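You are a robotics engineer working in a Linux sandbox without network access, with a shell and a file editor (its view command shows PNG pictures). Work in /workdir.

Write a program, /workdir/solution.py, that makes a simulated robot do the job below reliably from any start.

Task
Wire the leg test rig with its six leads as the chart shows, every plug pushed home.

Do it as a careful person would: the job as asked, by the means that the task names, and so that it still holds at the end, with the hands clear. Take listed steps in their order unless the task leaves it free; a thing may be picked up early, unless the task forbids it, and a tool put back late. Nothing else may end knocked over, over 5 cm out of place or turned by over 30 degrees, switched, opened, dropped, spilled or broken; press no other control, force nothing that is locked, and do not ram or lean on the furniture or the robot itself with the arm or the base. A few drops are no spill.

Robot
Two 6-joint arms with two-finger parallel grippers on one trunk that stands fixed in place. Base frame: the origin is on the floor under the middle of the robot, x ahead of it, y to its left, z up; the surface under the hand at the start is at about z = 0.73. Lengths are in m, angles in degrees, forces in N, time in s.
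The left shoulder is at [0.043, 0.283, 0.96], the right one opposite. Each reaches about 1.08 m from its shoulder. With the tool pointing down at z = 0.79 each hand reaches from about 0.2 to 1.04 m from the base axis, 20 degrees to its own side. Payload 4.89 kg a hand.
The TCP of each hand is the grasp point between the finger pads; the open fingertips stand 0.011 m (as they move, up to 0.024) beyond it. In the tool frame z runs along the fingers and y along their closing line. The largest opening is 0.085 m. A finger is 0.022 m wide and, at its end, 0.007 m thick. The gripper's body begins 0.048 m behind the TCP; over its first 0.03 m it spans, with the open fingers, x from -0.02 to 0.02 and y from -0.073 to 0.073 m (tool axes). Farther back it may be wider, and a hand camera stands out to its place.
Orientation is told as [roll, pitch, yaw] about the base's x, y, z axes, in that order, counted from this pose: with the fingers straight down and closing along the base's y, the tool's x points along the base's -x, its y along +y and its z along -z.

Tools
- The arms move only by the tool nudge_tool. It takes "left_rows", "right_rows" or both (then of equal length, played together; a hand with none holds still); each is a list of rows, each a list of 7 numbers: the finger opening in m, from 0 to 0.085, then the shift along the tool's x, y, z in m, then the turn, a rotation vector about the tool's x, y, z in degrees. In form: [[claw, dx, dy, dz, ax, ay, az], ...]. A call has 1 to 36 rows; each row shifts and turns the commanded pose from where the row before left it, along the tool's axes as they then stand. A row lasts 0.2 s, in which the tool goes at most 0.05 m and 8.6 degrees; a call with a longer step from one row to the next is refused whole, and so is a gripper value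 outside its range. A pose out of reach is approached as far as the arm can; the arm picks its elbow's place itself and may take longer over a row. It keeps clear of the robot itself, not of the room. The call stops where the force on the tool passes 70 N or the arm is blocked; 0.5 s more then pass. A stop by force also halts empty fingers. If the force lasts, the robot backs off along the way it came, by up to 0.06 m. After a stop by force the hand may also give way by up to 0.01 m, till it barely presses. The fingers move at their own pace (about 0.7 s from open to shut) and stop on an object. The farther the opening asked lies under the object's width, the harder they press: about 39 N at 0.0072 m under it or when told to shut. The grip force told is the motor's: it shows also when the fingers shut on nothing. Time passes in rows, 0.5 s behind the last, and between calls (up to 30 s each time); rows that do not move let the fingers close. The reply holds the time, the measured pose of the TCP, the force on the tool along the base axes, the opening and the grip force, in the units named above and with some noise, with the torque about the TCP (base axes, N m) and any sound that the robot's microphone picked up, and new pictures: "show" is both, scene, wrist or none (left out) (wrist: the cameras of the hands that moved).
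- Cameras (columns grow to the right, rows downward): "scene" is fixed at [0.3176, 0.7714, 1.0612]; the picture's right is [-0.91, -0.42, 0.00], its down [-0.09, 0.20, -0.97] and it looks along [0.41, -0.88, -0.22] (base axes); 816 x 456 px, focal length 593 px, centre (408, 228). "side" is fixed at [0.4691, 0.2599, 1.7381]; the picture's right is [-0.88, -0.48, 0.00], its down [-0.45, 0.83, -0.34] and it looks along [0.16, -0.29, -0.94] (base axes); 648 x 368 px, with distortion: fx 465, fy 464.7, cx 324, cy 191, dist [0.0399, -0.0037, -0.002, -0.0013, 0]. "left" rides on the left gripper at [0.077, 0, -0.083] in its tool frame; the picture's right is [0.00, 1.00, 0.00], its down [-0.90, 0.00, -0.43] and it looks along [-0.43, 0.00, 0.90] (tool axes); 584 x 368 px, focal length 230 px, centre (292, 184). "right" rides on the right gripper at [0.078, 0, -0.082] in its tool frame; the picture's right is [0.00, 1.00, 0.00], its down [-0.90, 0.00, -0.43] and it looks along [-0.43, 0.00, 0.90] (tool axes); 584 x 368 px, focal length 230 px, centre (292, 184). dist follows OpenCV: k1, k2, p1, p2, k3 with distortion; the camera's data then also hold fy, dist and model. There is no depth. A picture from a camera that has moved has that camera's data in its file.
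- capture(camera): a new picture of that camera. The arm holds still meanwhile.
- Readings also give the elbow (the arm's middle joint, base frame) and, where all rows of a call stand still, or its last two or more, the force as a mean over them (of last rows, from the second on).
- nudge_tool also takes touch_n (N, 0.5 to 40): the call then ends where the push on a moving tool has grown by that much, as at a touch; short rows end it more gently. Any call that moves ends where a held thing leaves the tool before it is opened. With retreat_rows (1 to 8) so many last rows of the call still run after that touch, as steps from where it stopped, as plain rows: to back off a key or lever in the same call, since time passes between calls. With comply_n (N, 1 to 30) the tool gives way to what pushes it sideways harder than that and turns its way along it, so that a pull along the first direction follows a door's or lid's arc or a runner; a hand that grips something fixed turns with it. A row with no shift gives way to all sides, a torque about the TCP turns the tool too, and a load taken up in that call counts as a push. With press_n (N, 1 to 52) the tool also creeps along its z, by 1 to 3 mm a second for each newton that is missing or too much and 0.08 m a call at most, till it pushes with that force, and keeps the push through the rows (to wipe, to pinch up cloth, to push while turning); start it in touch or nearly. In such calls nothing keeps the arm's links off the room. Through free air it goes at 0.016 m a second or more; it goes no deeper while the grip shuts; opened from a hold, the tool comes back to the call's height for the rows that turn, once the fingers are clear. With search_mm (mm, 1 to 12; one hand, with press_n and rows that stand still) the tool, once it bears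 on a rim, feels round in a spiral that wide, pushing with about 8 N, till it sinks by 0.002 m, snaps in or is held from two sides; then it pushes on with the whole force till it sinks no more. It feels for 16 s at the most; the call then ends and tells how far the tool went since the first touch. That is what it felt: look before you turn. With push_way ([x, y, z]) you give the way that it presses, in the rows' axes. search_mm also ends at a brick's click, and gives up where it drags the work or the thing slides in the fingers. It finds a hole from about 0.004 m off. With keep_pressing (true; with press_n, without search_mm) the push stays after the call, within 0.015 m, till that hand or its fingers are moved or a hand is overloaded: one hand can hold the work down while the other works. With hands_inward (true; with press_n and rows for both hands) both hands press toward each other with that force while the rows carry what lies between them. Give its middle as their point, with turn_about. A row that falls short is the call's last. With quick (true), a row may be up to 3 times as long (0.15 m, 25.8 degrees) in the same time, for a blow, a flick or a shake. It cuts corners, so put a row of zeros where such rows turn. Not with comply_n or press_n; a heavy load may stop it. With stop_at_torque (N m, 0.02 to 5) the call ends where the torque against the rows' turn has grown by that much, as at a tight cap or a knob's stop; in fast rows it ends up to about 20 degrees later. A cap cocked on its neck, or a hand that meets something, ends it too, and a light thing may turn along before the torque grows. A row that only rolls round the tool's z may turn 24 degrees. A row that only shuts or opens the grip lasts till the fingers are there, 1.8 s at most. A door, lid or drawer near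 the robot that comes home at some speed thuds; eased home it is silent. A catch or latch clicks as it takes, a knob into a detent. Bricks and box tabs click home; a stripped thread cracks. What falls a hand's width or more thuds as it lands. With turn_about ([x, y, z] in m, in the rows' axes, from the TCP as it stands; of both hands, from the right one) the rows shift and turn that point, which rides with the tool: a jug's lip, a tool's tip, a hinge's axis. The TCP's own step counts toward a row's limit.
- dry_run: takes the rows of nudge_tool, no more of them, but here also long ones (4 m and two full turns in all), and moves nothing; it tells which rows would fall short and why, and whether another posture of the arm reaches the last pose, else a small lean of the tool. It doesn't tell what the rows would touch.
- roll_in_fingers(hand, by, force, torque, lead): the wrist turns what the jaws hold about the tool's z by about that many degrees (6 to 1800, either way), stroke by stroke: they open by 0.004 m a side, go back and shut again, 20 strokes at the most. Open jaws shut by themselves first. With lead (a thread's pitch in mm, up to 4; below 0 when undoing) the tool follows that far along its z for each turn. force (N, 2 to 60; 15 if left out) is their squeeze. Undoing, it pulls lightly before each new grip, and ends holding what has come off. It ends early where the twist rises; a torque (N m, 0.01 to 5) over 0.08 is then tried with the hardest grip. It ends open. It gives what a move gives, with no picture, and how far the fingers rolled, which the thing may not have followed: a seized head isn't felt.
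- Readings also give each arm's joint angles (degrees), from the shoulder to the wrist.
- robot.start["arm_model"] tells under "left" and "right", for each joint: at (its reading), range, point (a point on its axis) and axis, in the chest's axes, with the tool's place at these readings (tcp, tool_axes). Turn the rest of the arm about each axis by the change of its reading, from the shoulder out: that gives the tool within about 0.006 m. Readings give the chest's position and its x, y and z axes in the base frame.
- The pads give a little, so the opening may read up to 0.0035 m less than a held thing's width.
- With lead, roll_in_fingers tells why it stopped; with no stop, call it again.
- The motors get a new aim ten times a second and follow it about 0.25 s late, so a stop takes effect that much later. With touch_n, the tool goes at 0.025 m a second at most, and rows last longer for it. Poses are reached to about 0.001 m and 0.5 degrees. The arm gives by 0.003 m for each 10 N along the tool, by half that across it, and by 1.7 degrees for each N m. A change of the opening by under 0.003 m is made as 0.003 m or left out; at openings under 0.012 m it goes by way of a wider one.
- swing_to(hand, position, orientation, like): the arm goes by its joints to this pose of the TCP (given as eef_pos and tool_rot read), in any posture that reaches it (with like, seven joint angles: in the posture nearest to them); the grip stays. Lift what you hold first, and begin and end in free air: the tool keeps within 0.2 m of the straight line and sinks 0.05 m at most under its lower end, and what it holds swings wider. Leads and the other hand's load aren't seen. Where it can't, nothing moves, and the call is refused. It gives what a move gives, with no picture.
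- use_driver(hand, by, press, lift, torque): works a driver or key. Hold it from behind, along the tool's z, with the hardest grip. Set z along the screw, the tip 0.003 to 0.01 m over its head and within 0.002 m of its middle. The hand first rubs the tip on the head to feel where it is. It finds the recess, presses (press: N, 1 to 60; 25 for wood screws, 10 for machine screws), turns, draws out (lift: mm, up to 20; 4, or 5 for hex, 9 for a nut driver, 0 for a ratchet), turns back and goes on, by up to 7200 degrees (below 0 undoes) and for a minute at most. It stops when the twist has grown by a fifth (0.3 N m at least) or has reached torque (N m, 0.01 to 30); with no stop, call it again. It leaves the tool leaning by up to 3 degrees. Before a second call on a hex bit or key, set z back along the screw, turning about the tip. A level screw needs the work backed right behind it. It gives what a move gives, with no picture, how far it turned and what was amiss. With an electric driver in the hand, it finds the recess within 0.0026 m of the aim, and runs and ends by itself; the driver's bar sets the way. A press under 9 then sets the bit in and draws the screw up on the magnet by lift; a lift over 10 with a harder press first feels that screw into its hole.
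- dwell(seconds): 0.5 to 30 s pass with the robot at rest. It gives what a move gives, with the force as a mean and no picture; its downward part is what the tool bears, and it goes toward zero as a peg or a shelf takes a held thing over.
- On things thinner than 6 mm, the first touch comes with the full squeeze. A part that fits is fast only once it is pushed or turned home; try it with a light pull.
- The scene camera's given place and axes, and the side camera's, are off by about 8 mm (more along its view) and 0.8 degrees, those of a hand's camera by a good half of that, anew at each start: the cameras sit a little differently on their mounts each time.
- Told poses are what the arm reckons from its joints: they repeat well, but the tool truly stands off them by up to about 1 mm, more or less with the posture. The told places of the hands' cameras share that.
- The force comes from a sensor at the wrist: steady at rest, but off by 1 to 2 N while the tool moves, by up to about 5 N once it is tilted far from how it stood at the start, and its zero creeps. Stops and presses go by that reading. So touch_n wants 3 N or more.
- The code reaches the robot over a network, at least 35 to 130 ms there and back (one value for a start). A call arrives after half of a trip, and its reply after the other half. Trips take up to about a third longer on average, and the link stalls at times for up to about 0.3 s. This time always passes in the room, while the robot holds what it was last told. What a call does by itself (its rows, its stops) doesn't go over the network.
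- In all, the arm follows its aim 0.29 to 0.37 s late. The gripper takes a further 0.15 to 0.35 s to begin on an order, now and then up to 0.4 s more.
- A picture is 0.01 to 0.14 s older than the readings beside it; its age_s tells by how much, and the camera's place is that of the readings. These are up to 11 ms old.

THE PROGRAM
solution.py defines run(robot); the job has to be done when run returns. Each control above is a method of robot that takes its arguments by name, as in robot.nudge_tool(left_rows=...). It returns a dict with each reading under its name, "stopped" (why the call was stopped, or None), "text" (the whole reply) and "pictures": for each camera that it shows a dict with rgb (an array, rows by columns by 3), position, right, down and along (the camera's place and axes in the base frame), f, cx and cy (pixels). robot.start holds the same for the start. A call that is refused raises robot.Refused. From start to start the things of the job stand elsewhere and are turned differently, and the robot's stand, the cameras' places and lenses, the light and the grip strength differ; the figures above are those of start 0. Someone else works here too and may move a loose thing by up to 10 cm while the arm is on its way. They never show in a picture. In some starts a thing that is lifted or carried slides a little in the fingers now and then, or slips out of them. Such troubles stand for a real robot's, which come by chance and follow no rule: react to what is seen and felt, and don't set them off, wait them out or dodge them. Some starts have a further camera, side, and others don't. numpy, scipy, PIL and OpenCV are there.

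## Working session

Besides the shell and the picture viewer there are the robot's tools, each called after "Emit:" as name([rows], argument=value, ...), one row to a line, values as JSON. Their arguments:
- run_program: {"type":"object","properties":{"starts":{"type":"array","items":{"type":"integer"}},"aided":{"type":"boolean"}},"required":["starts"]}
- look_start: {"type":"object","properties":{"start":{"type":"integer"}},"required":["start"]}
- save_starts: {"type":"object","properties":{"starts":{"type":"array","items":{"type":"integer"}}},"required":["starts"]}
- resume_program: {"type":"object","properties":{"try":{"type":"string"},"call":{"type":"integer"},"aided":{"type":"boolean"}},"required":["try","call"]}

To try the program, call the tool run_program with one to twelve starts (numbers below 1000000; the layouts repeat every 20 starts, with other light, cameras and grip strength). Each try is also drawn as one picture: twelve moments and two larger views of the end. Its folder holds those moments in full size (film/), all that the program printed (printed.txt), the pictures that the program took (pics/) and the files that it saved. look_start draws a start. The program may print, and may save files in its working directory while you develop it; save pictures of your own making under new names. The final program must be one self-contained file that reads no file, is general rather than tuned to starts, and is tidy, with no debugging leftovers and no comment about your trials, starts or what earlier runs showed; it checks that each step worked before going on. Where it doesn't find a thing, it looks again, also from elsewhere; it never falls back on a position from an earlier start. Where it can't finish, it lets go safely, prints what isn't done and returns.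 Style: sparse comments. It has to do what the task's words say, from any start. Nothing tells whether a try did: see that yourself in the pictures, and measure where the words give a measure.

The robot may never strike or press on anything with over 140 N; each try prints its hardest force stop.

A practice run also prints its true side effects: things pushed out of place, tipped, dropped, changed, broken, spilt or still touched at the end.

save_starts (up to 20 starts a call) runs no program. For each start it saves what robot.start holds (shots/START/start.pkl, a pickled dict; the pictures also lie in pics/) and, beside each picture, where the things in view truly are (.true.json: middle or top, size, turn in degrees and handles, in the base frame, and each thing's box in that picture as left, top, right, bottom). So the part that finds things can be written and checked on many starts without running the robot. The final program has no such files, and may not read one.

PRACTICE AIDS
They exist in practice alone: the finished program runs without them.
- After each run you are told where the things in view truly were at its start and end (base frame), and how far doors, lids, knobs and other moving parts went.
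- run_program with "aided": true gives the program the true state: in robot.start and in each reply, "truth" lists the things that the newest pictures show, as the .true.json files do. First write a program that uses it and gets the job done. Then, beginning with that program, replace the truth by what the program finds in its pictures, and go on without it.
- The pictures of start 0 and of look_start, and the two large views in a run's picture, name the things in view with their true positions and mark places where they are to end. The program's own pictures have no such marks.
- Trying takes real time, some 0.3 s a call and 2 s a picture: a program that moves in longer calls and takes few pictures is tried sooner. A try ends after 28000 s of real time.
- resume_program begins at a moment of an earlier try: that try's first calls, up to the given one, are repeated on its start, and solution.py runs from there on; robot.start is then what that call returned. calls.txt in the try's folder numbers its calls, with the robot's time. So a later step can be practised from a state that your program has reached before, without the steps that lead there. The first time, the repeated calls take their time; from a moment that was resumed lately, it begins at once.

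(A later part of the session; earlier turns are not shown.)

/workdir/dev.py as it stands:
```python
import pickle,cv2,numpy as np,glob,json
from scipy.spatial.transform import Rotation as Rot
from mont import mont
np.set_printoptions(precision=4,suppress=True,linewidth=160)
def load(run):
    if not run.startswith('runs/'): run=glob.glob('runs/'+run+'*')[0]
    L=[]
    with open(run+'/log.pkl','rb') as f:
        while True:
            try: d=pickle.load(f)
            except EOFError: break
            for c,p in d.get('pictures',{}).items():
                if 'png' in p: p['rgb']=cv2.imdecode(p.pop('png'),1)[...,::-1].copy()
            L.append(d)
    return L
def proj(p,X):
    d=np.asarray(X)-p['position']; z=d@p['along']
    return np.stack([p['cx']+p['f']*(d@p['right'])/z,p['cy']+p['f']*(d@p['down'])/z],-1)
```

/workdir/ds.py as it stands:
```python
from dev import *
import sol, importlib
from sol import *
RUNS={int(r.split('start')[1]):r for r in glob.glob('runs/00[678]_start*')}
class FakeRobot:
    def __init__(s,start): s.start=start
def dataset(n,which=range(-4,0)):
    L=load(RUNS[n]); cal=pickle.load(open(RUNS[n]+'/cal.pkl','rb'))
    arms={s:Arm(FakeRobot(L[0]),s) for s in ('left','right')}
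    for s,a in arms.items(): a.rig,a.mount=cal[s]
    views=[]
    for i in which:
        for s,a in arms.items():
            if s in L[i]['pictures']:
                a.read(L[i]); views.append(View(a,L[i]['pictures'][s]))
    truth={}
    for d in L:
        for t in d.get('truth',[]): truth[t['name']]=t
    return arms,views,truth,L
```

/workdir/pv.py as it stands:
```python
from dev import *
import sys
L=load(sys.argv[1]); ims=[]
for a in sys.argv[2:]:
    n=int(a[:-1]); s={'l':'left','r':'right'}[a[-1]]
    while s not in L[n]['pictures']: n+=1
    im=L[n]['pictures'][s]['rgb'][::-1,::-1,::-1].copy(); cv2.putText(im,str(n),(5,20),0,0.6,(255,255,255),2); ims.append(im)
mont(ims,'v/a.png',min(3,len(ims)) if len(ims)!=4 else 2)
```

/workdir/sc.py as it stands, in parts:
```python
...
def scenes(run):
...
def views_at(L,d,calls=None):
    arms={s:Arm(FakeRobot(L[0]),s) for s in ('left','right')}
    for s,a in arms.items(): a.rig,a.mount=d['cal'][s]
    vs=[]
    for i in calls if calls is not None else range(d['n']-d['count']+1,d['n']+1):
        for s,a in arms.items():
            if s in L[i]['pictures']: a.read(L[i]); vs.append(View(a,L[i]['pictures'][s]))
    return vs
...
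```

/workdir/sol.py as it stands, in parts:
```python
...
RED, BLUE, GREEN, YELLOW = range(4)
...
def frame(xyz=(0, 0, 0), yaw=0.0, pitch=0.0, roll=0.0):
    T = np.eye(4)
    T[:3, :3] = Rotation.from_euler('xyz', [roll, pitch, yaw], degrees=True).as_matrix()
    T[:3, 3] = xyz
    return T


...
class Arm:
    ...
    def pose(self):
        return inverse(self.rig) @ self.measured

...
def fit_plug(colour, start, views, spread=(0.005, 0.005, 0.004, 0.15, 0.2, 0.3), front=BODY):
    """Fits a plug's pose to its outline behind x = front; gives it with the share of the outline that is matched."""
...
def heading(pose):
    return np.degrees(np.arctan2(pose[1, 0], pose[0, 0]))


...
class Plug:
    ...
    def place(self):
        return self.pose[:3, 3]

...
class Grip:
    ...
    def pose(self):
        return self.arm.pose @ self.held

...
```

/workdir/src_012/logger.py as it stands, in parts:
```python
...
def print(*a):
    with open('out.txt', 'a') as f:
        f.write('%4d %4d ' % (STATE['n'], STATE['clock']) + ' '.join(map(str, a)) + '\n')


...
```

Emit:
run_program(starts=[60,61,62,64,67,69,72,77], aided=true)

```text
start 60: the program ran to its end; ended at 935 s after 366 calls; force stops 0; side effects: none; picture: runs/013_start60/film.png
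truly, at the start (base frame, m): power lead middle [0.664, 0.24, 0.733]; power plug middle [0.724, 0.331, 0.736], turned -62.0 degrees; power plug middle [0.773, 0.239, 0.736], turned -62.0 degrees; sensor lead middle [0.575, 0.101, 0.733]; sensor plug middle [0.682, 0.104, 0.736], turned -113.0 degrees; sensor plug middle [0.647, 0.021, 0.737], turned -113.0 degrees; sensor lead middle [0.685, 0.018, 0.733]; sensor plug middle [0.785, 0.066, 0.736], turned -93.0 degrees; sensor plug middle [0.781, -0.023, 0.736], turned -93.0 degrees; bus lead middle [0.585, -0.13, 0.733]; bus plug middle [0.652, -0.078, 0.736], turned -71.0 degrees; bus plug middle [0.67, -0.131, 0.736], turned -71.0 degrees; bus lead middle [0.687, -0.157, 0.733]; bus plug middle [0.775, -0.143, 0.736], turned -122.0 degrees; bus plug middle [0.746, -0.191, 0.736], turned -122.0 degrees; bus lead middle [0.641, -0.338, 0.733]
truly, at the end (base frame, m): power lead middle [0.714, 0.197, 0.757]; power plug middle [0.796, 0.3, 0.772], turned -90.0 degrees; power plug middle [0.796, 0.095, 0.772], turned -90.0 degrees; sensor lead middle [0.712, 0.137, 0.758]; sensor plug middle [0.798, 0.23, 0.772], turned -90.0 degrees; sensor plug middle [0.798, 0.045, 0.772], turned -90.0 degrees; sensor lead middle [0.708, 0.076, 0.758]; sensor plug middle [0.798, 0.165, 0.772], turned -90.0 degrees; sensor plug middle [0.798, -0.005, 0.772], turned -90.0 degrees; bus lead middle [0.718, -0.09, 0.765]; bus plug middle [0.798, -0.055, 0.772], turned -90.0 degrees; bus plug middle [0.798, -0.125, 0.772], turned -90.0 degrees; bus lead middle [0.729, -0.235, 0.765]; bus plug middle [0.798, -0.175, 0.772], turned -90.0 degrees; bus plug middle [0.798, -0.24, 0.772], turned -90.0 degrees; bus lead middle [0.719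, -0.326, 0.763]

start 61: the program ran to its end; ended at 942 s after 358 calls; force stops 0; side effects: none; picture: runs/013_start61/film.png
truly, at the start (base frame, m): power lead middle [0.565, 0.293, 0.733]; power plug middle [0.664, 0.337, 0.736], turned -95.0 degrees; power plug middle [0.656, 0.233, 0.736], turned -95.0 degrees; sensor lead middle [0.477, 0.087, 0.733]; sensor plug middle [0.536, 0.177, 0.736], turned -58.0 degrees; sensor plug middle [0.583, 0.1, 0.736], turned -58.0 degrees; sensor lead middle [0.575, 0.062, 0.734]; sensor plug middle [0.666, 0.11, 0.736], turned -84.0 degrees; sensor plug middle [0.676, 0.021, 0.736], turned -84.0 degrees; bus lead middle [0.589, -0.04, 0.733]; bus plug middle [0.674, -0.034, 0.736], turned -104.0 degrees; bus plug middle [0.66, -0.088, 0.736], turned -104.0 degrees; bus lead middle [0.59, -0.187, 0.733]; bus plug middle [0.675, -0.193, 0.736], turned -113.0 degrees; bus plug middle [0.653, -0.245, 0.736], turned -113.0 degrees; bus lead middle [0.508, -0.367, 0.733]
truly, at the end (base frame, m): power lead middle [0.613, 0.197, 0.758]; power plug middle [0.696, 0.3, 0.772], turned -90.0 degrees; power plug middle [0.696, 0.095, 0.772], turned -90.0 degrees; sensor lead middle [0.611, 0.138, 0.759]; sensor plug middle [0.698, 0.23, 0.772], turned -90.0 degrees; sensor plug middle [0.698, 0.045, 0.772], turned -90.0 degrees; sensor lead middle [0.611, 0.085, 0.756]; sensor plug middle [0.698, 0.165, 0.772], turned -90.0 degrees; sensor plug middle [0.698, -0.005, 0.772], turned -90.0 degrees; bus lead middle [0.618, -0.089, 0.764]; bus plug middle [0.698, -0.055, 0.772], turned -90.0 degrees; bus plug middle [0.698, -0.125, 0.772], turned -90.0 degrees; bus lead middle [0.618, -0.207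, 0.764]; bus plug middle [0.698, -0.175, 0.772], turned -90.0 degrees; bus plug middle [0.698, -0.24, 0.772], turned -90.0 degrees; bus lead middle [0.618, -0.327, 0.764]

start 62: the program ran to its end; ended at 776 s after 316 calls; force stops 0; side effects: none; picture: runs/013_start62/film.png
truly, at the start (base frame, m): power lead middle [0.524, 0.295, 0.733]; power plug middle [0.631, 0.31, 0.736], turned -111.0 degrees; power plug middle [0.596, 0.212, 0.737], turned -111.0 degrees; sensor lead middle [0.613, 0.187, 0.733]; sensor plug middle [0.688, 0.264, 0.736], turned -71.0 degrees; sensor plug middle [0.72, 0.18, 0.736], turned -68.0 degrees; sensor lead middle [0.563, 0.102, 0.734]; sensor plug middle [0.671, 0.129, 0.737], turned -98.0 degrees; sensor plug middle [0.647, 0.04, 0.736], turned -101.0 degrees; bus lead middle [0.627, -0.013, 0.733]; bus plug middle [0.712, -0.019, 0.736], turned -113.0 degrees; bus plug middle [0.69, -0.071, 0.736], turned -113.0 degrees; bus lead middle [0.597, -0.12, 0.733]; bus plug middle [0.68, -0.138, 0.736], turned -121.0 degrees; bus plug middle [0.651, -0.186, 0.736], turned -121.0 degrees; bus lead middle [0.525, -0.29, 0.733]
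truly, at the end (base frame, m): power lead middle [0.663, 0.247, 0.758]; power plug middle [0.746, 0.35, 0.771], turned -90.0 degrees; power plug middle [0.746, 0.145, 0.772], turned -90.0 degrees; sensor lead middle [0.661, 0.189, 0.755]; sensor plug middle [0.748, 0.28, 0.772], turned -89.0 degrees; sensor plug middle [0.748, 0.095, 0.772], turned -91.0 degrees; sensor lead middle [0.659, 0.13, 0.757]; sensor plug middle [0.748, 0.215, 0.772], turned -90.0 degrees; sensor plug middle [0.748, 0.045, 0.772], turned -90.0 degrees; bus lead middle [0.668, -0.039, 0.765]; bus plug middle [0.748, -0.005, 0.772], turned -90.0 degrees; bus plug middle [0.748, -0.075, 0.772], turned -90.0 degrees; bus lead middle [0.668, -0.157, 0.764]; bus plug middle [0.748, -0.125, 0.772], turned -90.0 degrees; bus plug middle [0.748, -0.19, 0.772], turned -90.0 degrees; bus lead middle [0.668, -0.277, 0.765]

start 64: the program ran to its end; ended at 884 s after 338 calls; force stops 0; side effects: none; picture: runs/013_start64/film.png
truly, at the start (base frame, m): power lead middle [0.559, 0.209, 0.733]; power plug middle [0.645, 0.276, 0.736], turned -81.0 degrees; power plug middle [0.661, 0.173, 0.736], turned -81.0 degrees; sensor lead middle [0.585, 0.009, 0.734]; sensor plug middle [0.665, 0.078, 0.736], turned -74.0 degrees; sensor plug middle [0.691, -0.008, 0.736], turned -75.0 degrees; sensor lead middle [0.613, -0.015, 0.733]; sensor plug middle [0.706, 0.038, 0.736], turned -85.0 degrees; sensor plug middle [0.713, -0.052, 0.736], turned -85.0 degrees; bus lead middle [0.599, -0.204, 0.733]; bus plug middle [0.683, -0.192, 0.736], turned -101.0 degrees; bus plug middle [0.673, -0.247, 0.736], turned -101.0 degrees; bus lead middle [0.559, -0.335, 0.735]; bus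 plug middle [0.634, -0.297, 0.736], turned -83.0 degrees; bus plug middle [0.643, -0.352, 0.737], turned -84.0 degrees; bus lead middle [0.574, -0.385, 0.733]
truly, at the end (base frame, m): power lead middle [0.663, 0.097, 0.759]; power plug middle [0.746, 0.2, 0.772], turned -90.0 degrees; power plug middle [0.746, -0.005, 0.772], turned -90.0 degrees; sensor lead middle [0.662, 0.037, 0.756]; sensor plug middle [0.748, 0.13, 0.772], turned -90.0 degrees; sensor plug middle [0.748, -0.055, 0.772], turned -90.0 degrees; sensor lead middle [0.66, -0.02, 0.754]; sensor plug middle [0.748, 0.065, 0.772], turned -90.0 degrees; sensor plug middle [0.748, -0.105, 0.772], turned -90.0 degrees; bus lead middle [0.668, -0.19, 0.765]; bus plug middle [0.748, -0.155, 0.772], turned -90.0 degrees; bus plug middle [0.748, -0.225, 0.773], turned -90.0 degrees; bus lead middle [0.668, -0.307, 0.764]; bus plug middle [0.748, -0.275, 0.772], turned -90.0 degrees; bus plug middle [0.748, -0.34, 0.772], turned -90.0 degrees; bus lead middle [0.668, -0.427, 0.765]

start 67: the program ran to its end; ended at 1296 s after 479 calls; force stops 0; side effects: none; picture: runs/013_start67/film.png
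truly, at the start (base frame, m): power lead middle [0.454, 0.175, 0.733]; power plug middle [0.558, 0.206, 0.736], turned -102.0 degrees; power plug middle [0.538, 0.104, 0.736], turned -102.0 degrees; sensor lead middle [0.45, -0.027, 0.734]; sensor plug middle [0.531, 0.046, 0.736], turned -72.0 degrees; sensor plug middle [0.555, -0.042, 0.737], turned -71.0 degrees; sensor lead middle [0.544, -0.071, 0.733]; sensor plug middle [0.62, 0.004, 0.736], turned -70.0 degrees; sensor plug middle [0.65, -0.08, 0.736], turned -72.0 degrees; bus lead middle [0.554, -0.121, 0.736]; bus plug middle [0.637, -0.153, 0.737], turned -128.0 degrees; bus plug middle [0.593, -0.195, 0.736], turned -130.0 degrees; bus lead middle [0.599, -0.296, 0.733]; bus plug middle [0.67, -0.258, 0.736], turned -73.0 degrees; bus plug middle [0.686, -0.312, 0.736], turned -73.0 degrees; bus lead middle [0.501, -0.391, 0.733]
truly, at the end (base frame, m): power lead middle [0.615, 0.149, 0.752]; power plug middle [0.696, 0.25, 0.772], turned -89.0 degrees; power plug middle [0.696, 0.045, 0.771], turned -91.0 degrees; sensor lead middle [0.613, 0.093, 0.755]; sensor plug middle [0.698, 0.18, 0.772], turned -90.0 degrees; sensor plug middle [0.699, -0.005, 0.772], turned -90.0 degrees; sensor lead middle [0.611, 0.03, 0.752]; sensor plug middle [0.698, 0.115, 0.772], turned -90.0 degrees; sensor plug middle [0.698, -0.055, 0.772], turned -90.0 degrees; bus lead middle [0.618, -0.14, 0.764]; bus plug middle [0.698, -0.105, 0.772], turned -90.0 degrees; bus plug middle [0.698, -0.175, 0.772], turned -90.0 degrees; bus lead middle [0.619, -0.247, 0.764]; bus plug middle [0.698, -0.225, 0.772], turned -90.0 degrees; bus plug middle [0.698, -0.29, 0.772], turned -90.0 degrees; bus lead middle [0.618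, -0.377, 0.765]

start 69: the program ran to its end; ended at 1012 s after 390 calls; force stops 0; side effects: none; picture: runs/013_start69/film.png
truly, at the start (base frame, m): power lead middle [0.574, 0.295, 0.733]; power plug middle [0.673, 0.339, 0.736], turned -95.0 degrees; power plug middle [0.664, 0.235, 0.736], turned -95.0 degrees; sensor lead middle [0.493, 0.14, 0.734]; sensor plug middle [0.582, 0.203, 0.736], turned -78.0 degrees; sensor plug middle [0.596, 0.112, 0.737], turned -80.0 degrees; sensor lead middle [0.576, 0.093, 0.733]; sensor plug middle [0.67, 0.145, 0.736], turned -86.0 degrees; sensor plug middle [0.676, 0.055, 0.736], turned -86.0 degrees; bus lead middle [0.594, 0.002, 0.733]; bus plug middle [0.679, 0.014, 0.736], turned -101.0 degrees; bus plug middle [0.668, -0.041, 0.736], turned -100.0 degrees; bus lead middle [0.521, -0.103, 0.733]; bus plug middle [0.604, -0.084, 0.736], turned -96.0 degrees; bus plug middle [0.598, -0.14, 0.736], turned -96.0 degrees; bus lead middle [0.582, -0.183, 0.733]
truly, at the end (base frame, m): power lead middle [0.664, 0.297, 0.754]; power plug middle [0.746, 0.4, 0.772], turned -90.0 degrees; power plug middle [0.746, 0.195, 0.771], turned -90.0 degrees; sensor lead middle [0.66, 0.239, 0.762]; sensor plug middle [0.748, 0.33, 0.772], turned -90.0 degrees; sensor plug middle [0.748, 0.145, 0.772], turned -90.0 degrees; sensor lead middle [0.66, 0.188, 0.759]; sensor plug middle [0.748, 0.265, 0.772], turned -90.0 degrees; sensor plug middle [0.748, 0.095, 0.772], turned -90.0 degrees; bus lead middle [0.668, 0.01, 0.764]; bus plug middle [0.748, 0.045, 0.772], turned -90.0 degrees; bus plug middle [0.748, -0.025, 0.772], turned -90.0 degrees; bus lead middle [0.668, -0.107, 0.763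]; bus plug middle [0.748, -0.075, 0.772], turned -90.0 degrees; bus plug middle [0.748, -0.14, 0.772], turned -90.0 degrees; bus lead middle [0.669, -0.227, 0.764]

start 72: the program ran to its end; ended at 1633 s after 626 calls; force stops 0; side effects: none; picture: runs/013_start72/film.png
truly, at the start (base frame, m): power lead middle [0.466, 0.315, 0.733]; power plug middle [0.566, 0.358, 0.736], turned -95.0 degrees; power plug middle [0.557, 0.254, 0.736], turned -95.0 degrees; sensor lead middle [0.577, 0.178, 0.733]; sensor plug middle [0.68, 0.208, 0.736], turned -99.0 degrees; sensor plug middle [0.666, 0.119, 0.736], turned -99.0 degrees; sensor lead middle [0.495, -0.019, 0.733]; sensor plug middle [0.572, 0.055, 0.736], turned -71.0 degrees; sensor plug middle [0.601, -0.03, 0.737], turned -71.0 degrees; bus lead middle [0.598, -0.046, 0.733]; bus plug middle [0.673, -0.005, 0.736], turned -80.0 degrees; bus plug middle [0.682, -0.06, 0.736], turned -80.0 degrees; bus lead middle [0.559, -0.229, 0.733]; bus plug middle [0.628, -0.178, 0.736], turned -72.0 degrees; bus plug middle [0.645, -0.232, 0.736], turned -72.0 degrees; bus lead middle [0.53, -0.4, 0.733]
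truly, at the end (base frame, m): power lead middle [0.614, 0.198, 0.756]; power plug middle [0.696, 0.3, 0.772], turned -90.0 degrees; power plug middle [0.696, 0.095, 0.772], turned -91.0 degrees; sensor lead middle [0.613, 0.138, 0.754]; sensor plug middle [0.698, 0.23, 0.772], turned -90.0 degrees; sensor plug middle [0.698, 0.045, 0.772], turned -90.0 degrees; sensor lead middle [0.609, 0.08, 0.757]; sensor plug middle [0.698, 0.165, 0.772], turned -90.0 degrees; sensor plug middle [0.698, -0.005, 0.772], turned -90.0 degrees; bus lead middle [0.619, -0.092, 0.779]; bus plug middle [0.698, -0.125, 0.772], turned 90.0 degrees; bus plug middle [0.698, -0.055, 0.772], turned 91.0 degrees; bus lead middle [0.618, -0.207, 0.764]; bus plug middle [0.698, -0.175, 0.772], turned -90.0 degrees; bus plug middle [0.698, -0.24, 0.772], turned -90.0 degrees; bus lead middle [0.619, -0.327, 0.763]

start 77: the program ran to its end; ended at 941 s after 376 calls; force stops 0; side effects: none; picture: runs/013_start77/film.png
truly, at the start (base frame, m): power lead middle [0.564, 0.345, 0.733]; power plug middle [0.659, 0.399, 0.736], turned -89.0 degrees; power plug middle [0.661, 0.295, 0.736], turned -89.0 degrees; sensor lead middle [0.455, 0.008, 0.733]; sensor plug middle [0.512, 0.099, 0.736], turned -57.0 degrees; sensor plug middle [0.561, 0.024, 0.736], turned -57.0 degrees; sensor lead middle [0.578, 0.09, 0.733]; sensor plug middle [0.682, 0.105, 0.736], turned -106.0 degrees; sensor plug middle [0.658, 0.019, 0.736], turned -106.0 degrees; bus lead middle [0.537, -0.102, 0.733]; bus plug middle [0.613, -0.062, 0.736], turned -81.0 degrees; bus plug middle [0.621, -0.118, 0.736], turned -81.0 degrees; bus lead middle [0.566, -0.213, 0.733]; bus plug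 middle [0.651, -0.209, 0.736], turned -106.0 degrees; bus plug middle [0.635, -0.263, 0.736], turned -106.0 degrees; bus lead middle [0.587, -0.39, 0.733]
truly, at the end (base frame, m): power lead middle [0.613, 0.197, 0.758]; power plug middle [0.696, 0.3, 0.772], turned -90.0 degrees; power plug middle [0.696, 0.095, 0.772], turned -90.0 degrees; sensor lead middle [0.611, 0.138, 0.759]; sensor plug middle [0.698, 0.23, 0.772], turned -90.0 degrees; sensor plug middle [0.698, 0.045, 0.772], turned -90.0 degrees; sensor lead middle [0.61, 0.082, 0.756]; sensor plug middle [0.698, 0.165, 0.772], turned -90.0 degrees; sensor plug middle [0.698, -0.005, 0.772], turned -90.0 degrees; bus lead middle [0.622, -0.082, 0.756]; bus plug middle [0.698, -0.054, 0.772], turned -90.0 degrees; bus plug middle [0.698, -0.125, 0.772], turned -90.0 degrees; bus lead middle [0.618, -0.207, 0.764]; bus plug middle [0.698, -0.175, 0.772], turned -90.0 degrees; bus plug middle [0.698, -0.239, 0.772], turned -90.0 degrees; bus lead middle [0.619, -0.327, 0.765]
```

```bash
cd /workdir && python3 summ.py 013 110 | grep -v "FAULT gap\|tow gap\|push1 True \[ *[5-7]\."
```

```text
== runs/013_start60 moves 19 seated 12 depth -0.1 1.3 clicks 12 stage2+ 1 slides 1
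    14 43 MOVE green [-0.027 -0.233 0.006] -3 -> None [-10. -0.002 0.016 0.0015 0. ] 0.0 ['R0:1.0', 'B1:2.2', 'G5
    35 101 FAULT drop 2 [-0.04 -0.001 0.042]
    50 136 FAULT slide [ 3.3 0. -1.4]
    103 279 MOVE blue [-0.092 -0.168 0.007] 25 -> 1 [-10. -0.002 0.016 0.0015 0. ] 6.3 ['B1:7.4', 'G2:1.1', 'Y9:0
    103 279 TOW? 6.3 1.1 (array([-0.129, -0.185, 0.026]), array([-0.22 , -0.228, 0.032]))
    107 289 towed False 0.0024 [0.8 0.2 0. ]
    121 328 FAULT drop 0.02 [-0.204 -0.202 0.063]
    137 375 FAULT drop 2 [-0.044 -0.07 0.042]
    229 610 FAULT drop 0.69 [-0.063 -0.673 0.063]
    248 654 push1 True [9.7 0.3 0.5] [-0.9 1.7 -1.7]
    251 658 push1 True [9.8 1.4 0.4] [-0.7 -0.4 -2.3]
    254 662 push1 True [10. -1.1 0.1] [-1.5 1.6 -3. ]
    257 665 push1 True [12.1 -0.4 -1.9] [-1.1 1.7 -0.8]
    260 669 push1 True [10.4 0.2 -1.2] [-0.8 1.1 1.4]
== runs/013_start61 moves 20 seated 12 depth 0.3 1.4 clicks 12 stage2+ 0 slides 1
    52 137 MOVE blue [-0.128 -0.201 0.007] 32 -> None [-20. -0.002 0.009 0.0015 0.35 ] 0.5 ['G2:0.4', 'R0:0.7', '
    93 247 FAULT drop 2 [-0.043 -0.305 0.042]
    185 479 FAULT drop 1 [-0.042 -0.54 0.063]
    239 616 FAULT drop 0 [-0.185 -0.198 0.063]
    249 642 MOVE blue [-0.116 -0.225 0.007] -57 -> 4 [-10. -0.002 0.009 0.005 0.6 ] 5.5 ['B4:8.0', 'Y10:0.9']
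    249 642 TOW? 5.5 1.3 (array([-0.191, -0.107, 0.026]), array([-0.189, -0.077, 0.032]))
    253 651 towed False 0.0029 [ 0.3 -0.4 0.8]
    261 675 MOVE blue [-0.126 -0.203 0.006] -62 -> 4 [-10. -0.002 0.009 0.0015 0.2 ] 7.0 ['B4:9.7', 'Y10:0.9']
    261 675 TOW? 7.0 1.4 (array([-0.191, -0.072, 0.026]), array([-0.182, -0.043, 0.032]))
    265 685 towed False 0.0029 [ 0.9 -1. 0.3]
    273 711 MOVE blue [-0.135 -0.182 0.007] -68 -> 4 [-10. -0.002 0.009 0.0015 0.2 ] 9.0 ['B4:10.2', 'Y10:0.9']
    273 711 TOW? 9.0 1.3 (array([-0.163, -0.126, 0.026]), array([-0.212, -0.039, 0.032]))
    277 722 towed False 0.0032 [ 1. -0.3 0.4]
    291 769 FAULT drop 2 [-0.044 -0.255 0.042]
    301 796 MOVE blue [-0.039 -0.25 0.007] -33 -> 4 [-10. -0.007 0.009 0.005 0.9 ] 3.3 ['B4:4.1', 'Y10:0.9']
    301 796 TOW? 3.3 6.6 (array([-0.091, -0.217, 0.026]), array([-0.166, -0.217, 0.032]))
== runs/013_start62 moves 16 seated 12 depth -0.4 0.8 clicks 12 stage2+ 6 slides 3
    42 106 push1 True [10. 0.1 -0.4] [ 0. -0.7 -0.9]
    45 110 push1 True [11.4 -0.2 0.3] [-1.3 -0.8 -0.6]
    64 155 FAULT drop 2 [-0.044 -0.135 0.042]
    156 378 FAULT slide [-0.3 0. 0.4]
    171 420 MOVE red [-0.116 -0.163 0.006] -12 -> 3 [-10. -0.002 0.016 0.005 0.4 ] 6.7 ['R3:8.5', 'Y8:0.8', 'Y11:
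    171 420 TOW? 6.7 1.0 (array([-0.162, -0.145, 0.026]), array([-0.223, -0.1 , 0.032]))
    173 424 down True [-0.2 -0.4 -0.5] [-0.2 -0.7 0.7]
    175 429 towed False 0.0024 [ 0.5 -1.2 0. ]
    192 479 push1 True [ 9.7 -0. 0. ] [-1.2 -0.1 1.8]
    210 520 FAULT slide [3. 0. 0.1]
    212 530 slid 0.74 3.5 [-1.2 0.5 -1.6] y -0.33 -0.72
    263 646 MEND yellow 7 False [-10. -0.002 0.016 0.0015 0. ] 0.0
    274 669 click 0
    287 706 FAULT drop 2 [-0.048 -0.54 0.043]
== runs/013_start64 moves 18 seated 12 depth -0.1 1.1 clicks 12 stage2+ 3 slides 1
    14 45 MOVE blue [-0.097 -0.122 0.006] 17 -> None [-10. -0.002 0.016 0.0015 0. ] 0.0 ['G2:2.0', 'B4:6.4', 'R3:
    73 198 FAULT drop 0.19 [-0.146 -0.114 0.064]
    108 291 FAULT drop 0.9 [-0.047 -0.249 0.063]
    124 333 FAULT drop 0.55 [-0.05 -0.235 0.064]
    158 417 FAULT slide [ 2.3 0. -1.2]
    160 430 slid 0.7 2.9 [-0.6 0.3 -0.3] y 1.01 0.86
    217 576 FAULT drop 0.41 [-0.066 -0.434 0.063]
    236 621 push1 True [9.1 0.1 0.1] [-1.8 -0.2 -0.9]
    237 624 push2 True None [ 6.7 -0.3 -0.3] [ 2.7 -0.2 1.9]
    240 628 click 0
    245 639 MEND yellow 7 False [-10. -0.002 0.016 0.0015 0. ] 0.0
== runs/013_start67 moves 28 seated 12 depth -0.2 1.1 clicks 12 stage2+ 3 slides 2
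    114 317 FAULT slide [-2.8 0. -1.5]
    118 328 push1 True [15.1 -0. 0.5] [-1.8 -0.3 -0.2]
    121 332 push1 True [15.3 0.3 -0.7] [-1.8 -0.4 0. ]
    124 336 push1 True [15.1 -0.6 0.7] [-1.8 -0.2 -1.3]
    127 340 push1 True [11.3 0. -0.9] [-1.6 -0.5 -1.1]
    130 344 push1 True [15. 0.2 0.4] [-3. -0.1 -0.6]
    141 383 MOVE blue [-0.108 -0.248 0.007] -22 -> 4 [ 0. -0.002 0.009 0.0015 0.6 ] 2.5 ['B4:5.0', 'Y8:0.6', 'Y6:
    147 397 FAULT drop 1 [-0.04 -0.255 0.063]
    157 426 MOVE blue [-0.032 -0.203 0.007] 18 -> 4 [-10. -0.002 0.016 0.0015 0. ] 6.3 ['B4:10.7', 'Y8:0.6', 'Y6:
    157 426 TOW? 6.3 9.8 (array([-0.154, -0.162, 0.026]), array([-0.169, -0.136, 0.032]))
    163 437 carry stopped in row 1 (left hand): touch 0.0132 [-2.9 -2.2 0.6]
    164 439 carry stopped in row 1 (left hand): touch 0.0132 [-2.9 -2.7 -0.3]
    172 456 MEND red 3 False [-10. -0.002 0.016 0.0015 0. ] 0.0
    183 482 click 0
    189 505 MOVE blue [-0.033 -0.204 0.007] 17 -> 4 [-10. -0.002 0.016 0.0015 0. ] 7.6 ['B4:12.0', 'Y8:0.6', 'Y6:
    189 505 TOW? 7.6 10.2 (array([-0.148, -0.169, 0.026]), array([-0.168, -0.146, 0.032]))
    195 515 carry stopped in row 1 (left hand): touch 0.0128 [-4.6 -0.7 0. ]
    196 517 carry stopped in row 1 (left hand): touch 0.0128 [-7.5 -1.6 -1. ]
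    205 544 MOVE blue [-0.035 -0.204 0.007] 17 -> 4 [-10. -0.002 0.016 0.0015 0. ] 8.9 ['B4:13.3', 'Y8:0.6', 'Y6:
    205 544 TOW? 8.9 9.6 (array([-0.16 , -0.14 , 0.026]), array([-0.163, -0.11 , 0.032]))
    209 554 towed False 0.0028 [-0.6 -1.3 -0.7]
    217 579 MOVE blue [-0.048 -0.193 0.007] 6 -> 4 [-10. -0.002 0.016 0.0015 0. ] 6.3 ['B4:12.2', 'Y6:1.1', 'Y8:0
    217 579 TOW? 11.3 9.5 (array([-0.168, -0.115, 0.026]), array([-0.17 , -0.085, 0.032]))
    221 589 towed False 0.0028 [-0.3 -0.9 -0.3]
    229 614 MOVE blue [-0.062 -0.18 0.007] 8 -> 4 [-10. -0.002 0.016 0.0015 0. ] 6.3 ['B4:12.3', 'Y6:1.1', 'Y8:0.
    229 614 TOW? 11.3 1.7 (array([-0.176, -0.101, 0.026]), array([-0.172, -0.071, 0.032]))
    233 624 towed False 0.0028 [-0.6 -0.9 -1.1]
    241 649 MOVE blue [-0.072 -0.172 0.006] 9 -> 4 [-10. -0.002 0.009 0.0015 0.2 ] 8.2 ['B4:14.3', 'Y6:1.1', 'Y8:
    241 649 TOW? 13.2 1.5 (array([-0.181, -0.09 , 0.026]), array([-0.176, -0.06 , 0.032]))
    245 660 towed False 0.0032 [-0.7 -0.6 -0.7]
    253 686 MOVE blue [-0.082 -0.164 0.007] 7 -> 4 [ 0. -0.002 0.009 0.0015 0.6 ] 12.4 ['B4:18.5', 'Y8:0.6', 'Y6:
    253 686 TOW? 17.4 1.5 (array([-0.183, -0.075, 0.026]), array([-0.173, -0.047, 0.032]))
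    257 696 towed False 0.0028 [-1. -0.6 -1.1]
    265 722 MOVE blue [-0.091 -0.157 0.006] 5 -> 4 [-10. -0.002 0.016 0.0015 0. ] 12.5 ['B4:18.6', 'Y6:1.1', 'Y8:
    265 722 TOW? 17.5 1.3 (array([-0.191, -0.083, 0.026]), array([-0.19 , -0.053, 0.032]))
    269 732 towed False 0.0028 [-0.4 -0.6 -1.6]
    277 757 MOVE blue [-0.104 -0.147 0.006] -1 -> 4 [-10. -0.002 0.016 0.0015 0. ] 12.5 ['B4:15.0', 'Y6:1.1', 'Y8
    277 757 TOW? 12.5 1.3 (array([-0.159, -0.129, 0.026]), array([-0.22 , -0.05 , 0.032]))
    281 768 towed False 0.0032 [ 0.8 -0.4 -0.1]
    295 814 FAULT drop 1 [-0.044 -0.256 0.063]
    311 854 FAULT drop 0.26 [-0.062 -0.241 0.063]
    365 993 FAULT drop 2 [-0.043 -0.54 0.042]
    376 1024 hover 0.48 [ 0.7 -0.3 -1.3]
== runs/013_start69 moves 22 seated 12 depth -0.5 0.9 clicks 12 stage2+ 6 slides 2
    58 153 FAULT drop 0 [-0.104 -0.591 0.063]
    74 192 FAULT drop 0 [-0.101 -0.256 0.063]
    147 389 FAULT drop 1 [-0.044 -0.255 0.063]
    157 417 MOVE blue [-0.033 -0.234 0.006] -29 -> 4 [-20. -0.002 0.016 0.0015 0.15 ] 6.5 ['B4:7.4', 'Y6:0.6', 'Y
    157 417 TOW? 6.5 9.5 (array([-0.159, -0.147, 0.026]), array([-0.161, -0.117, 0.032]))
    160 422 down True [-10.3 5.9 26.4] [-4.6 0.8 2. ]
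    167 437 MEND red 3 False [-10. -0.002 0.016 0.0015 0. ] 0.0
    179 464 click 0
    185 487 MOVE blue [-0.034 -0.234 0.007] -29 -> 4 [-20. -0.002 0.016 0.0015 0.15 ] 7.8 ['B4:8.7', 'Y6:0.6', 'Y
    185 487 TOW? 7.8 9.3 (array([-0.154, -0.167, 0.027]), array([-0.175, -0.145, 0.033]))
    189 496 towed False 0.0028 [-0.3 0.3 1.8]
    197 522 MOVE blue [-0.056 -0.214 0.008] -27 -> 4 [-10. -0.002 0.016 0.0015 0. ] 6.3 ['B4:7.3', 'Y6:0.6', 'Y10
    197 522 TOW? 6.3 5.9 (array([-0.175, -0.12 , 0.026]), array([-0.173, -0.02 , 0.032]))
    201 534 towed False 0.0024 [-0.1 -0.5 0.7]
    208 550 MEND green 5 False [-10. -0.002 0.016 0.0015 0. ] 0.0
    219 574 click 0
    269 708 FAULT drop 0.99 [-0.042 -0.425 0.063]
    361 936 FAULT slide [-2. 0. 2.4]
    365 948 push1 True [ 9.4 -0.1 -0.1] [-0.8 0.4 0.8]
    366 951 push2 True None [ 7.2 -0.2 -0.7] [-2.4 -0.1 2.5]
    369 955 click 0
    374 966 MEND yellow 9 False [-10. -0.002 0.016 0.0015 0. ] 0.0
== runs/013_start72 moves 38 seated 12 depth -0.4 1.2 clicks 12 stage2+ 5 slides 2
    20 55 FAULT drop 1 [-0.043 -0.07 0.064]
    35 93 FAULT slide [-3.4 0. 2.8]
    39 103 push1 True [15.3 0. 0. ] [-1.3 0.2 -0.2]
    42 106 push1 True [15.5 0.3 0.4] [-0.3 0.1 -0.2]
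    45 110 push1 True [15.5 -0.1 -0.7] [-0.6 0.7 -0.1]
    48 113 push1 True [15.3 -0. 0.4] [-0.3 -0.1 -0.3]
    51 117 push1 True [15.5 -0. 0. ] [-1.3 0. -0.3]
    87 212 FAULT drop 0.99 [-0.044 -0.255 0.063]
    122 301 FAULT drop 0.22 [-0.082 -0.481 0.063]
    141 351 push1 True [ 9.4 -0.3 0.1] [-1. 0.8 1.5]
    160 399 FAULT drop 0.09 [-0.124 0.012 0.063]
    189 481 MOVE green [-0.119 -0.352 0.006] 7 -> None [-10. -0.007 0.016 0.005 0.7 ] 1.9 ['Y6:3.5', 'Y10:1.1', '
    243 617 hover 0.42 [ 2.9 0.9 -1.1]
    256 649 hover 0.53 [2.3 0.6 0.2]
    268 679 MOVE yellow [-0.178 -0.329 0.009] 14 -> 6 [-10. -0.002 0.016 0.0015 0. ] 2.6 ['Y6:6.3', 'G5:1.3', 'Y1
    268 679 TOW? 2.6 0.6 (array([-0.226, -0.344, 0.026]), array([-0.252, -0.36 , 0.032]))
    272 686 towed False 0.0032 [-0.2 0.6 -0.4]
    364 935 slid 0.72 3.0 [-0.8 0.3 0. ] y 0.58 0.55
    372 949 click 0
    377 960 MEND yellow 7 False [-10. -0.002 0.016 0.0015 0. ] 0.0
    394 1008 hover 0.46 [0. 0.9 0.1]
    419 1073 MOVE yellow [-0.122 -0.255 0.012] 68 -> 6 [-10. -0.002 0.016 0.0015 0. ] 3.2 ['Y6:5.7']
    419 1073 TOW? 3.2 1.4 (array([-0.138, -0.302, 0.026]), array([-0.194, -0.351, 0.032]))
    423 1084 towed False 0.0029 [ 0.9 1.1 -0.5]
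    444 1145 MOVE yellow [-0.174 -0.311 0.012] 84 -> 6 [-10. -0.002 0.016 0.0015 0. ] 2.2 ['Y6:2.7']
    457 1180 MOVE yellow [-0.173 -0.313 0.011] 84 -> 6 [-10. -0.002 0.016 0.0015 0. ] 3.5 ['Y6:4.0']
    457 1180 TOW? 3.5 0.6 (array([-0.176, -0.361, 0.026]), array([-0.175, -0.391, 0.032]))
    461 1189 towed False 0.0032 [ 0.5 1.4 -0.7]
    474 1225 gap 0.0176 [0.5 0.5 2.5]
    482 1249 MOVE yellow [-0.172 -0.338 0.012] 85 -> 6 [-10. -0.002 0.016 0.0015 0. ] 2.2 ['Y6:2.7']
    487 1258 gap 0.0173 [-0.5 0.7 3.2]
    491 1272 push1 True [11.5 -0.5 0.7] [-1.5 0.7 -0.7]
    494 1276 push1 True [11.8 -0. -0.1] [-1.1 1.5 -0.3]
    497 1280 push1 True [10.2 0.7 -0.5] [-0.8 1.1 -0.8]
    500 1284 push1 True [11.7 -0.6 -0.2] [-1.1 1. -0.5]
    503 1288 push1 True [11.5 0.1 -0.8] [-1. 1.6 -0.5]
    540 1386 MOVE yellow [-0.162 -0.344 0.009] 38 -> 6 [-10. -0.002 0.016 0.0015 0. ] 2.8 ['Y6:3.3']
    540 1386 TOW? 2.8 0.6 (array([-0.195, -0.379, 0.026]), array([-0.197, -0.409, 0.032]))
    544 1395 towed False 0.0023 [ 0.3 0.8 -1. ]
    553 1424 hover 0.3 [ 0.6 1.9 -2.1]
    560 1449 hover 0.37 [ 1.4 1.7 -2. ]
    566 1471 MOVE yellow [-0.179 -0.361 0.008] 62 -> 6 [-10. -0.002 0.016 0.0015 0. ] 3.1 ['Y6:3.6']
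    566 1471 TOW? 3.1 0.6 (array([-0.197, -0.399, 0.026]), array([-0.201, -0.429, 0.032]))
    570 1480 towed False 0.0023 [0.5 0.9 0.2]
    579 1510 hover 0.44 [ 0.4 2.4 -1.4]
    583 1517 gap 0.02 [-0.3 0.6 0.3]
    591 1543 MOVE yellow [-0.199 -0.387 0.008] 89 -> 6 [-10. -0.002 0.016 0.0015 0. ] 2.3 ['Y6:2.9']
    592 1546 hover 0.45 [ 0.2 2. -1.5]
    605 1575 click 0
    610 1587 MEND yellow 6 False [-10. -0.002 0.016 0.0015 0. ] 0.0
== runs/013_start77 moves 19 seated 12 depth -0.1 0.7 clicks 12 stage2+ 3 slides 1
    20 55 FAULT drop 0.53 [-0.042 -0.161 0.063]
    36 94 FAULT drop 0.22 [-0.041 -0.158 0.063]
    52 135 FAULT drop 2 [-0.043 -0.135 0.042]
    125 317 FAULT drop 0 [-0.059 -0.429 0.063]
    144 362 push1 True [ 8.9 -0.2 0.5] [-0.8 -0.1 0. ]
    145 365 push2 True None [ 8.9 -0.2 0.2] [-0.4 -0.4 2.2]
    148 369 click 0
    160 402 FAULT drop 1 [-0.043 -0.425 0.063]
    179 447 push1 True [9.6 0.2 0.6] [-1. -0.1 0.1]
    182 450 push1 True [12.2 -0.1 -0.6] [-0.2 0.3 0.6]
    185 455 push1 True [ 9.8 -0.8 0.4] [-0.4 0.2 0. ]
    188 458 push1 True [12. 0.5 -0.7] [-0.8 -0.2 0.8]
    191 462 push1 True [10.9 -0.1 -1.1] [-0.1 -0.5 3. ]
```

```bash
cd /workdir && python3 sc.py 013_start72 115-620 && cp v/a.png v/b.png && python3 pv.py 013_start72 122r 135r 243r 256r 394r 487r 553r 583r 596r
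```

```text
(no output)
```

View /workdir/v/a.png

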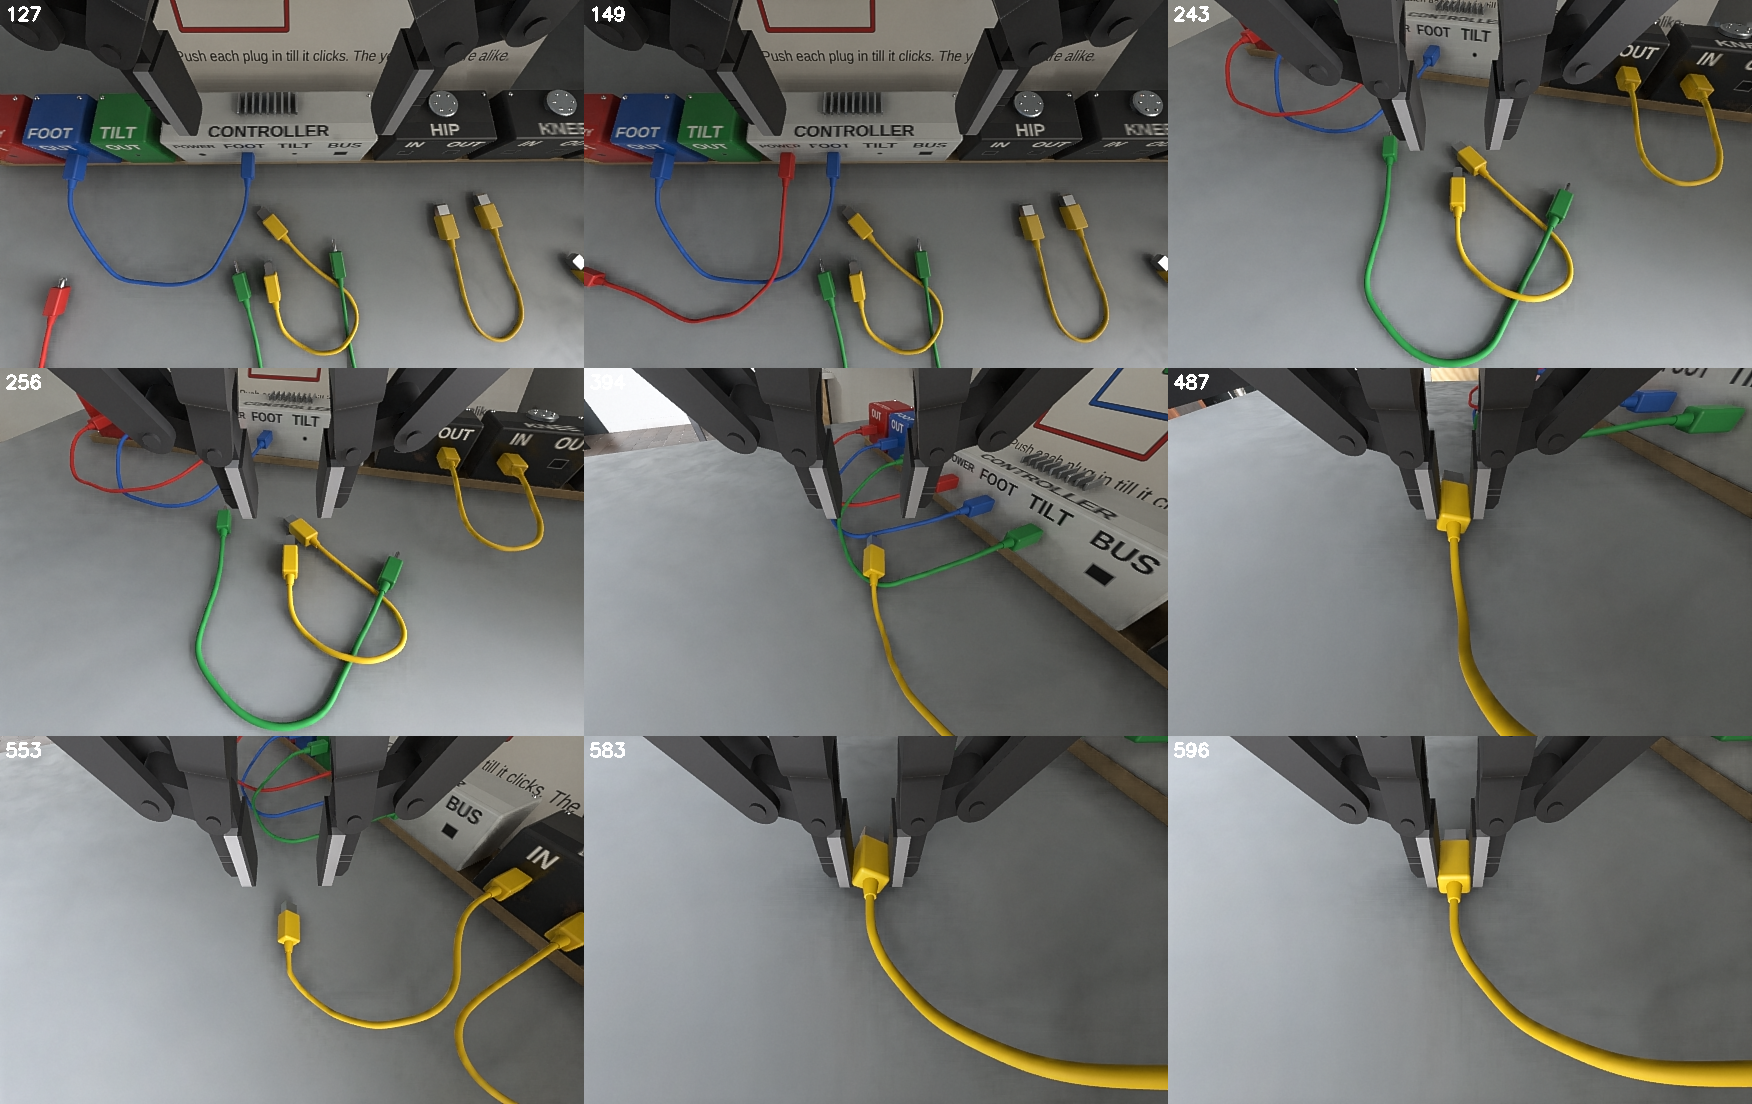

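```bash
cd /workdir && grep -E "MOVE|MEND|FAULT drop|UNSURE" runs/013_start72/out.txt | cut -c1-80
```

```text
  14   44 MOVE blue [-0.032 -0.091  0.006] -9 -> 1 [-10.      -0.002    0.016   
  20   55   FAULT drop 1 [-0.043 -0.07   0.064]
  30   85 MOVE yellow [-0.029 -0.361  0.006] 11 -> 7 [-10.      -0.002    0.016 
  62  154 MOVE blue [-0.037 -0.07   0.006] -1 -> 1 [-10.      -0.002    0.016   
  81  199 MOVE blue [-0.045 -0.18   0.005] -9 -> 4 [-10.      -0.002    0.016   
  87  212   FAULT drop 0.99 [-0.044 -0.255  0.063]
  97  242 MOVE blue [-0.022 -0.223  0.006] -27 -> 4 [-20.      -0.007    0.016  
 116  290 MOVE yellow [-0.084 -0.479  0.006] 18 -> 8 [-10.      -0.002    0.016 
 122  301   FAULT drop 0.22 [-0.082 -0.481  0.063]
 132  328 MOVE red [-0.153 -0.046  0.006] -4 -> 3 [-10.      -0.002    0.016    
 154  386 MOVE red [-0.13   0.023  0.006] 72 -> 0 [-10.      -0.002    0.016    
 160  399   FAULT drop 0.09 [-0.124  0.012  0.063]
 170  429 MOVE red [-0.119  0.005  0.007] 65 -> 0 [-10.      -0.002    0.016    
 189  481 MOVE green [-0.119 -0.352  0.006] 7 -> None [-10.     -0.007   0.016  
 204  525 MOVE yellow [-0.079 -0.481  0.006] 9 -> 8 [-10.      -0.002    0.016  
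 223  570 MOVE yellow [-0.037 -0.541  0.006] -14 -> 9 [-10.      -0.002    0.016
 242  614 MOVE yellow [-0.178 -0.329  0.008] 15 -> 6 [-10.      -0.002    0.016 
 255  646 MOVE yellow [-0.179 -0.329  0.009] 14 -> 6 [-10.      -0.002    0.016 
 268  679 MOVE yellow [-0.178 -0.329  0.009] 14 -> 6 [-10.      -0.002    0.016 
 280  710 MOVE green [-0.168 -0.417  0.006] -17 -> 5 [-10.      -0.002    0.016 
 299  764 MOVE green [-0.125 -0.217  0.006] 43 -> 2 [-20.      -0.007    0.016  
 319  820 MOVE yellow [-0.134 -0.632  0.006] 37 -> 10 [-10.      -0.002    0.016
 338  869 MOVE yellow [-0.06  -0.674  0.006] -33 -> 11 [-10.      -0.002    0.01
 357  916 MOVE yellow [-0.139 -0.327  0.006] -31 -> 7 [-10.      -0.002    0.016
 377  960 MEND yellow 7 False [-10.      -0.002    0.016    0.0015   0.    ] 0.0
 393 1005 MOVE yellow [-0.121 -0.254  0.011] 65 -> 6 [-10.      -0.002    0.016 
 406 1039 MOVE yellow [-0.122 -0.255  0.012] 68 -> 6 [-10.      -0.002    0.016 
 419 1073 MOVE yellow [-0.122 -0.255  0.012] 68 -> 6 [-10.      -0.002    0.016 
 431 1109 MOVE yellow [-0.176 -0.308  0.012] 86 -> 6 [-10.      -0.002    0.016 
 444 1145 MOVE yellow [-0.174 -0.311  0.012] 84 -> 6 [-10.      -0.002    0.016 
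 457 1180 MOVE yellow [-0.173 -0.313  0.011] 84 -> 6 [-10.      -0.002    0.016 
 469 1216 MOVE yellow [-0.174 -0.338  0.011] 88 -> 6 [-10.      -0.002    0.016 
 482 1249 MOVE yellow [-0.172 -0.338  0.012] 85 -> 6 [-10.      -0.002    0.016 
 514 1323 MOVE yellow [-0.165 -0.348  0.009] 40 -> 6 [-10.      -0.002    0.016 
 527 1354 MOVE yellow [-0.164 -0.345  0.009] 39 -> 6 [-10.      -0.002    0.016 
 540 1386 MOVE yellow [-0.162 -0.344  0.009] 38 -> 6 [-10.      -0.002    0.016 
 552 1421 MOVE yellow [-0.179 -0.361  0.009] 62 -> 6 [-10.      -0.002    0.016 
 559 1446 MOVE yellow [-0.179 -0.361  0.009] 62 -> 6 [-10.      -0.002    0.016 
 566 1471 MOVE yellow [-0.179 -0.361  0.008] 62 -> 6 [-10.      -0.002    0.016 
 578 1507 MOVE yellow [-0.198 -0.388  0.008] 89 -> 6 [-10.      -0.002    0.016 
 591 1543 MOVE yellow [-0.199 -0.387  0.008] 89 -> 6 [-10.      -0.002    0.016 
 610 1587 MEND yellow 6 False [-10.      -0.002    0.016    0.0015   0.    ] 0.0
```

```bash
cd /workdir && cat > t16.py <<'E'
from sc import *
import sys
def rollof(p): return (np.degrees(np.arctan2(p[2,1],p[2,2]))+90)%180-90
run=sys.argv[1]; L=load(run); S=scenes(run)
for d in S:
    if d['n'] not in map(int,sys.argv[2:]): continue
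    vs=views_at(L,d)
    for p in d['plugs']:
        if p.colour!=YELLOW or p.socket is not None: continue
        out=[]
        for r in (0,45,90,135):
            base=frame(p.place,heading(p.pose),-np.degrees(np.arcsin(p.pose[2,0])),r)
            q,m=fit_plug(YELLOW,base,vs)
            out.append('%4d:%.2f z%.1f'%(rollof(q),m,q[2,3]*1000))
        print(d['n'],p.place.round(3),'%4d %.2f'%(rollof(p.pose),p.match),'|',' '.join(out))
E
python3 t16.py 013_start72 61 241 392 443 481 513 551 577 590; python3 sc.py 013_start72 R 20-70
```

```text
61 [-0.076 -0.283  0.007]    1 0.95 |    2:0.95 z6.6   39:0.84 z7.2   83:0.88 z6.5  -45:0.87 z6.9
61 [-0.084 -0.479  0.007]    2 0.93 |    2:0.93 z6.5   23:0.89 z6.5  -88:0.79 z6.5  -53:0.78 z6.6
61 [-0.067 -0.533  0.006]    0 0.91 |    0:0.91 z6.3   36:0.68 z7.5  -88:0.83 z6.2  -56:0.74 z6.5
61 [-0.101 -0.676  0.006]    0 0.90 |    1:0.89 z6.4   26:0.88 z6.8   86:0.87 z6.3  -54:0.89 z6.8
61 [-0.134 -0.632  0.007]    0 0.87 |    0:0.88 z6.5   30:0.80 z7.1  -89:0.86 z6.3  -42:0.77 z7.0
61 [-0.141 -0.28   0.009]    7 0.82 |    7:0.83 z9.1   55:0.70 z10.4   86:0.82 z9.3  -48:0.61 z9.1
241 [-0.136 -0.332  0.007]   -1 0.90 |    0:0.90 z7.0   34:0.84 z7.5   83:0.85 z7.0  -45:0.85 z7.6
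241 [-0.1   -0.676  0.006]    1 0.88 |    1:0.88 z6.0   25:0.87 z6.4   87:0.85 z6.0  -55:0.87 z6.4
241 [-0.134 -0.632  0.006]    1 0.82 |    2:0.82 z5.9   31:0.75 z6.4   89:0.81 z5.8  -38:0.75 z6.4
241 [-0.178 -0.329  0.008]    2 0.74 |    0:0.76 z7.6   48:0.55 z8.9   87:0.82 z7.6  -51:0.51 z7.8
392 [-0.121 -0.254  0.011]   -3 0.78 |   -2:0.76 z10.9   37:0.82 z12.1   81:0.46 z10.8  -42:0.81 z11.3
443 [-0.174 -0.311  0.012]  -12 0.69 |  -12:0.82 z11.8   47:0.86 z12.5   74:0.74 z11.9  -32:0.81 z12.4
481 [-0.172 -0.338  0.012]  -13 0.76 |  -12:0.77 z11.9   43:0.84 z12.4   72:0.66 z12.1  -36:0.81 z12.4
513 [-0.165 -0.348  0.009]  -15 0.82 |  -16:0.84 z9.2   44:0.88 z9.5   75:0.64 z9.1  -33:0.84 z9.5
551 [-0.179 -0.361  0.009]   -5 0.81 |   -5:0.80 z8.6   40:0.90 z9.3   83:0.70 z8.8  -38:0.85 z9.1
577 [-0.198 -0.388  0.008]    2 0.75 |    3:0.78 z7.8   32:0.88 z8.5   89:0.63 z7.8  -45:0.85 z8.4
590 [-0.199 -0.387  0.008]    5 0.76 |    5:0.78 z8.0   32:0.87 z8.6  -89:0.64 z7.9  -45:0.83 z8.5
```

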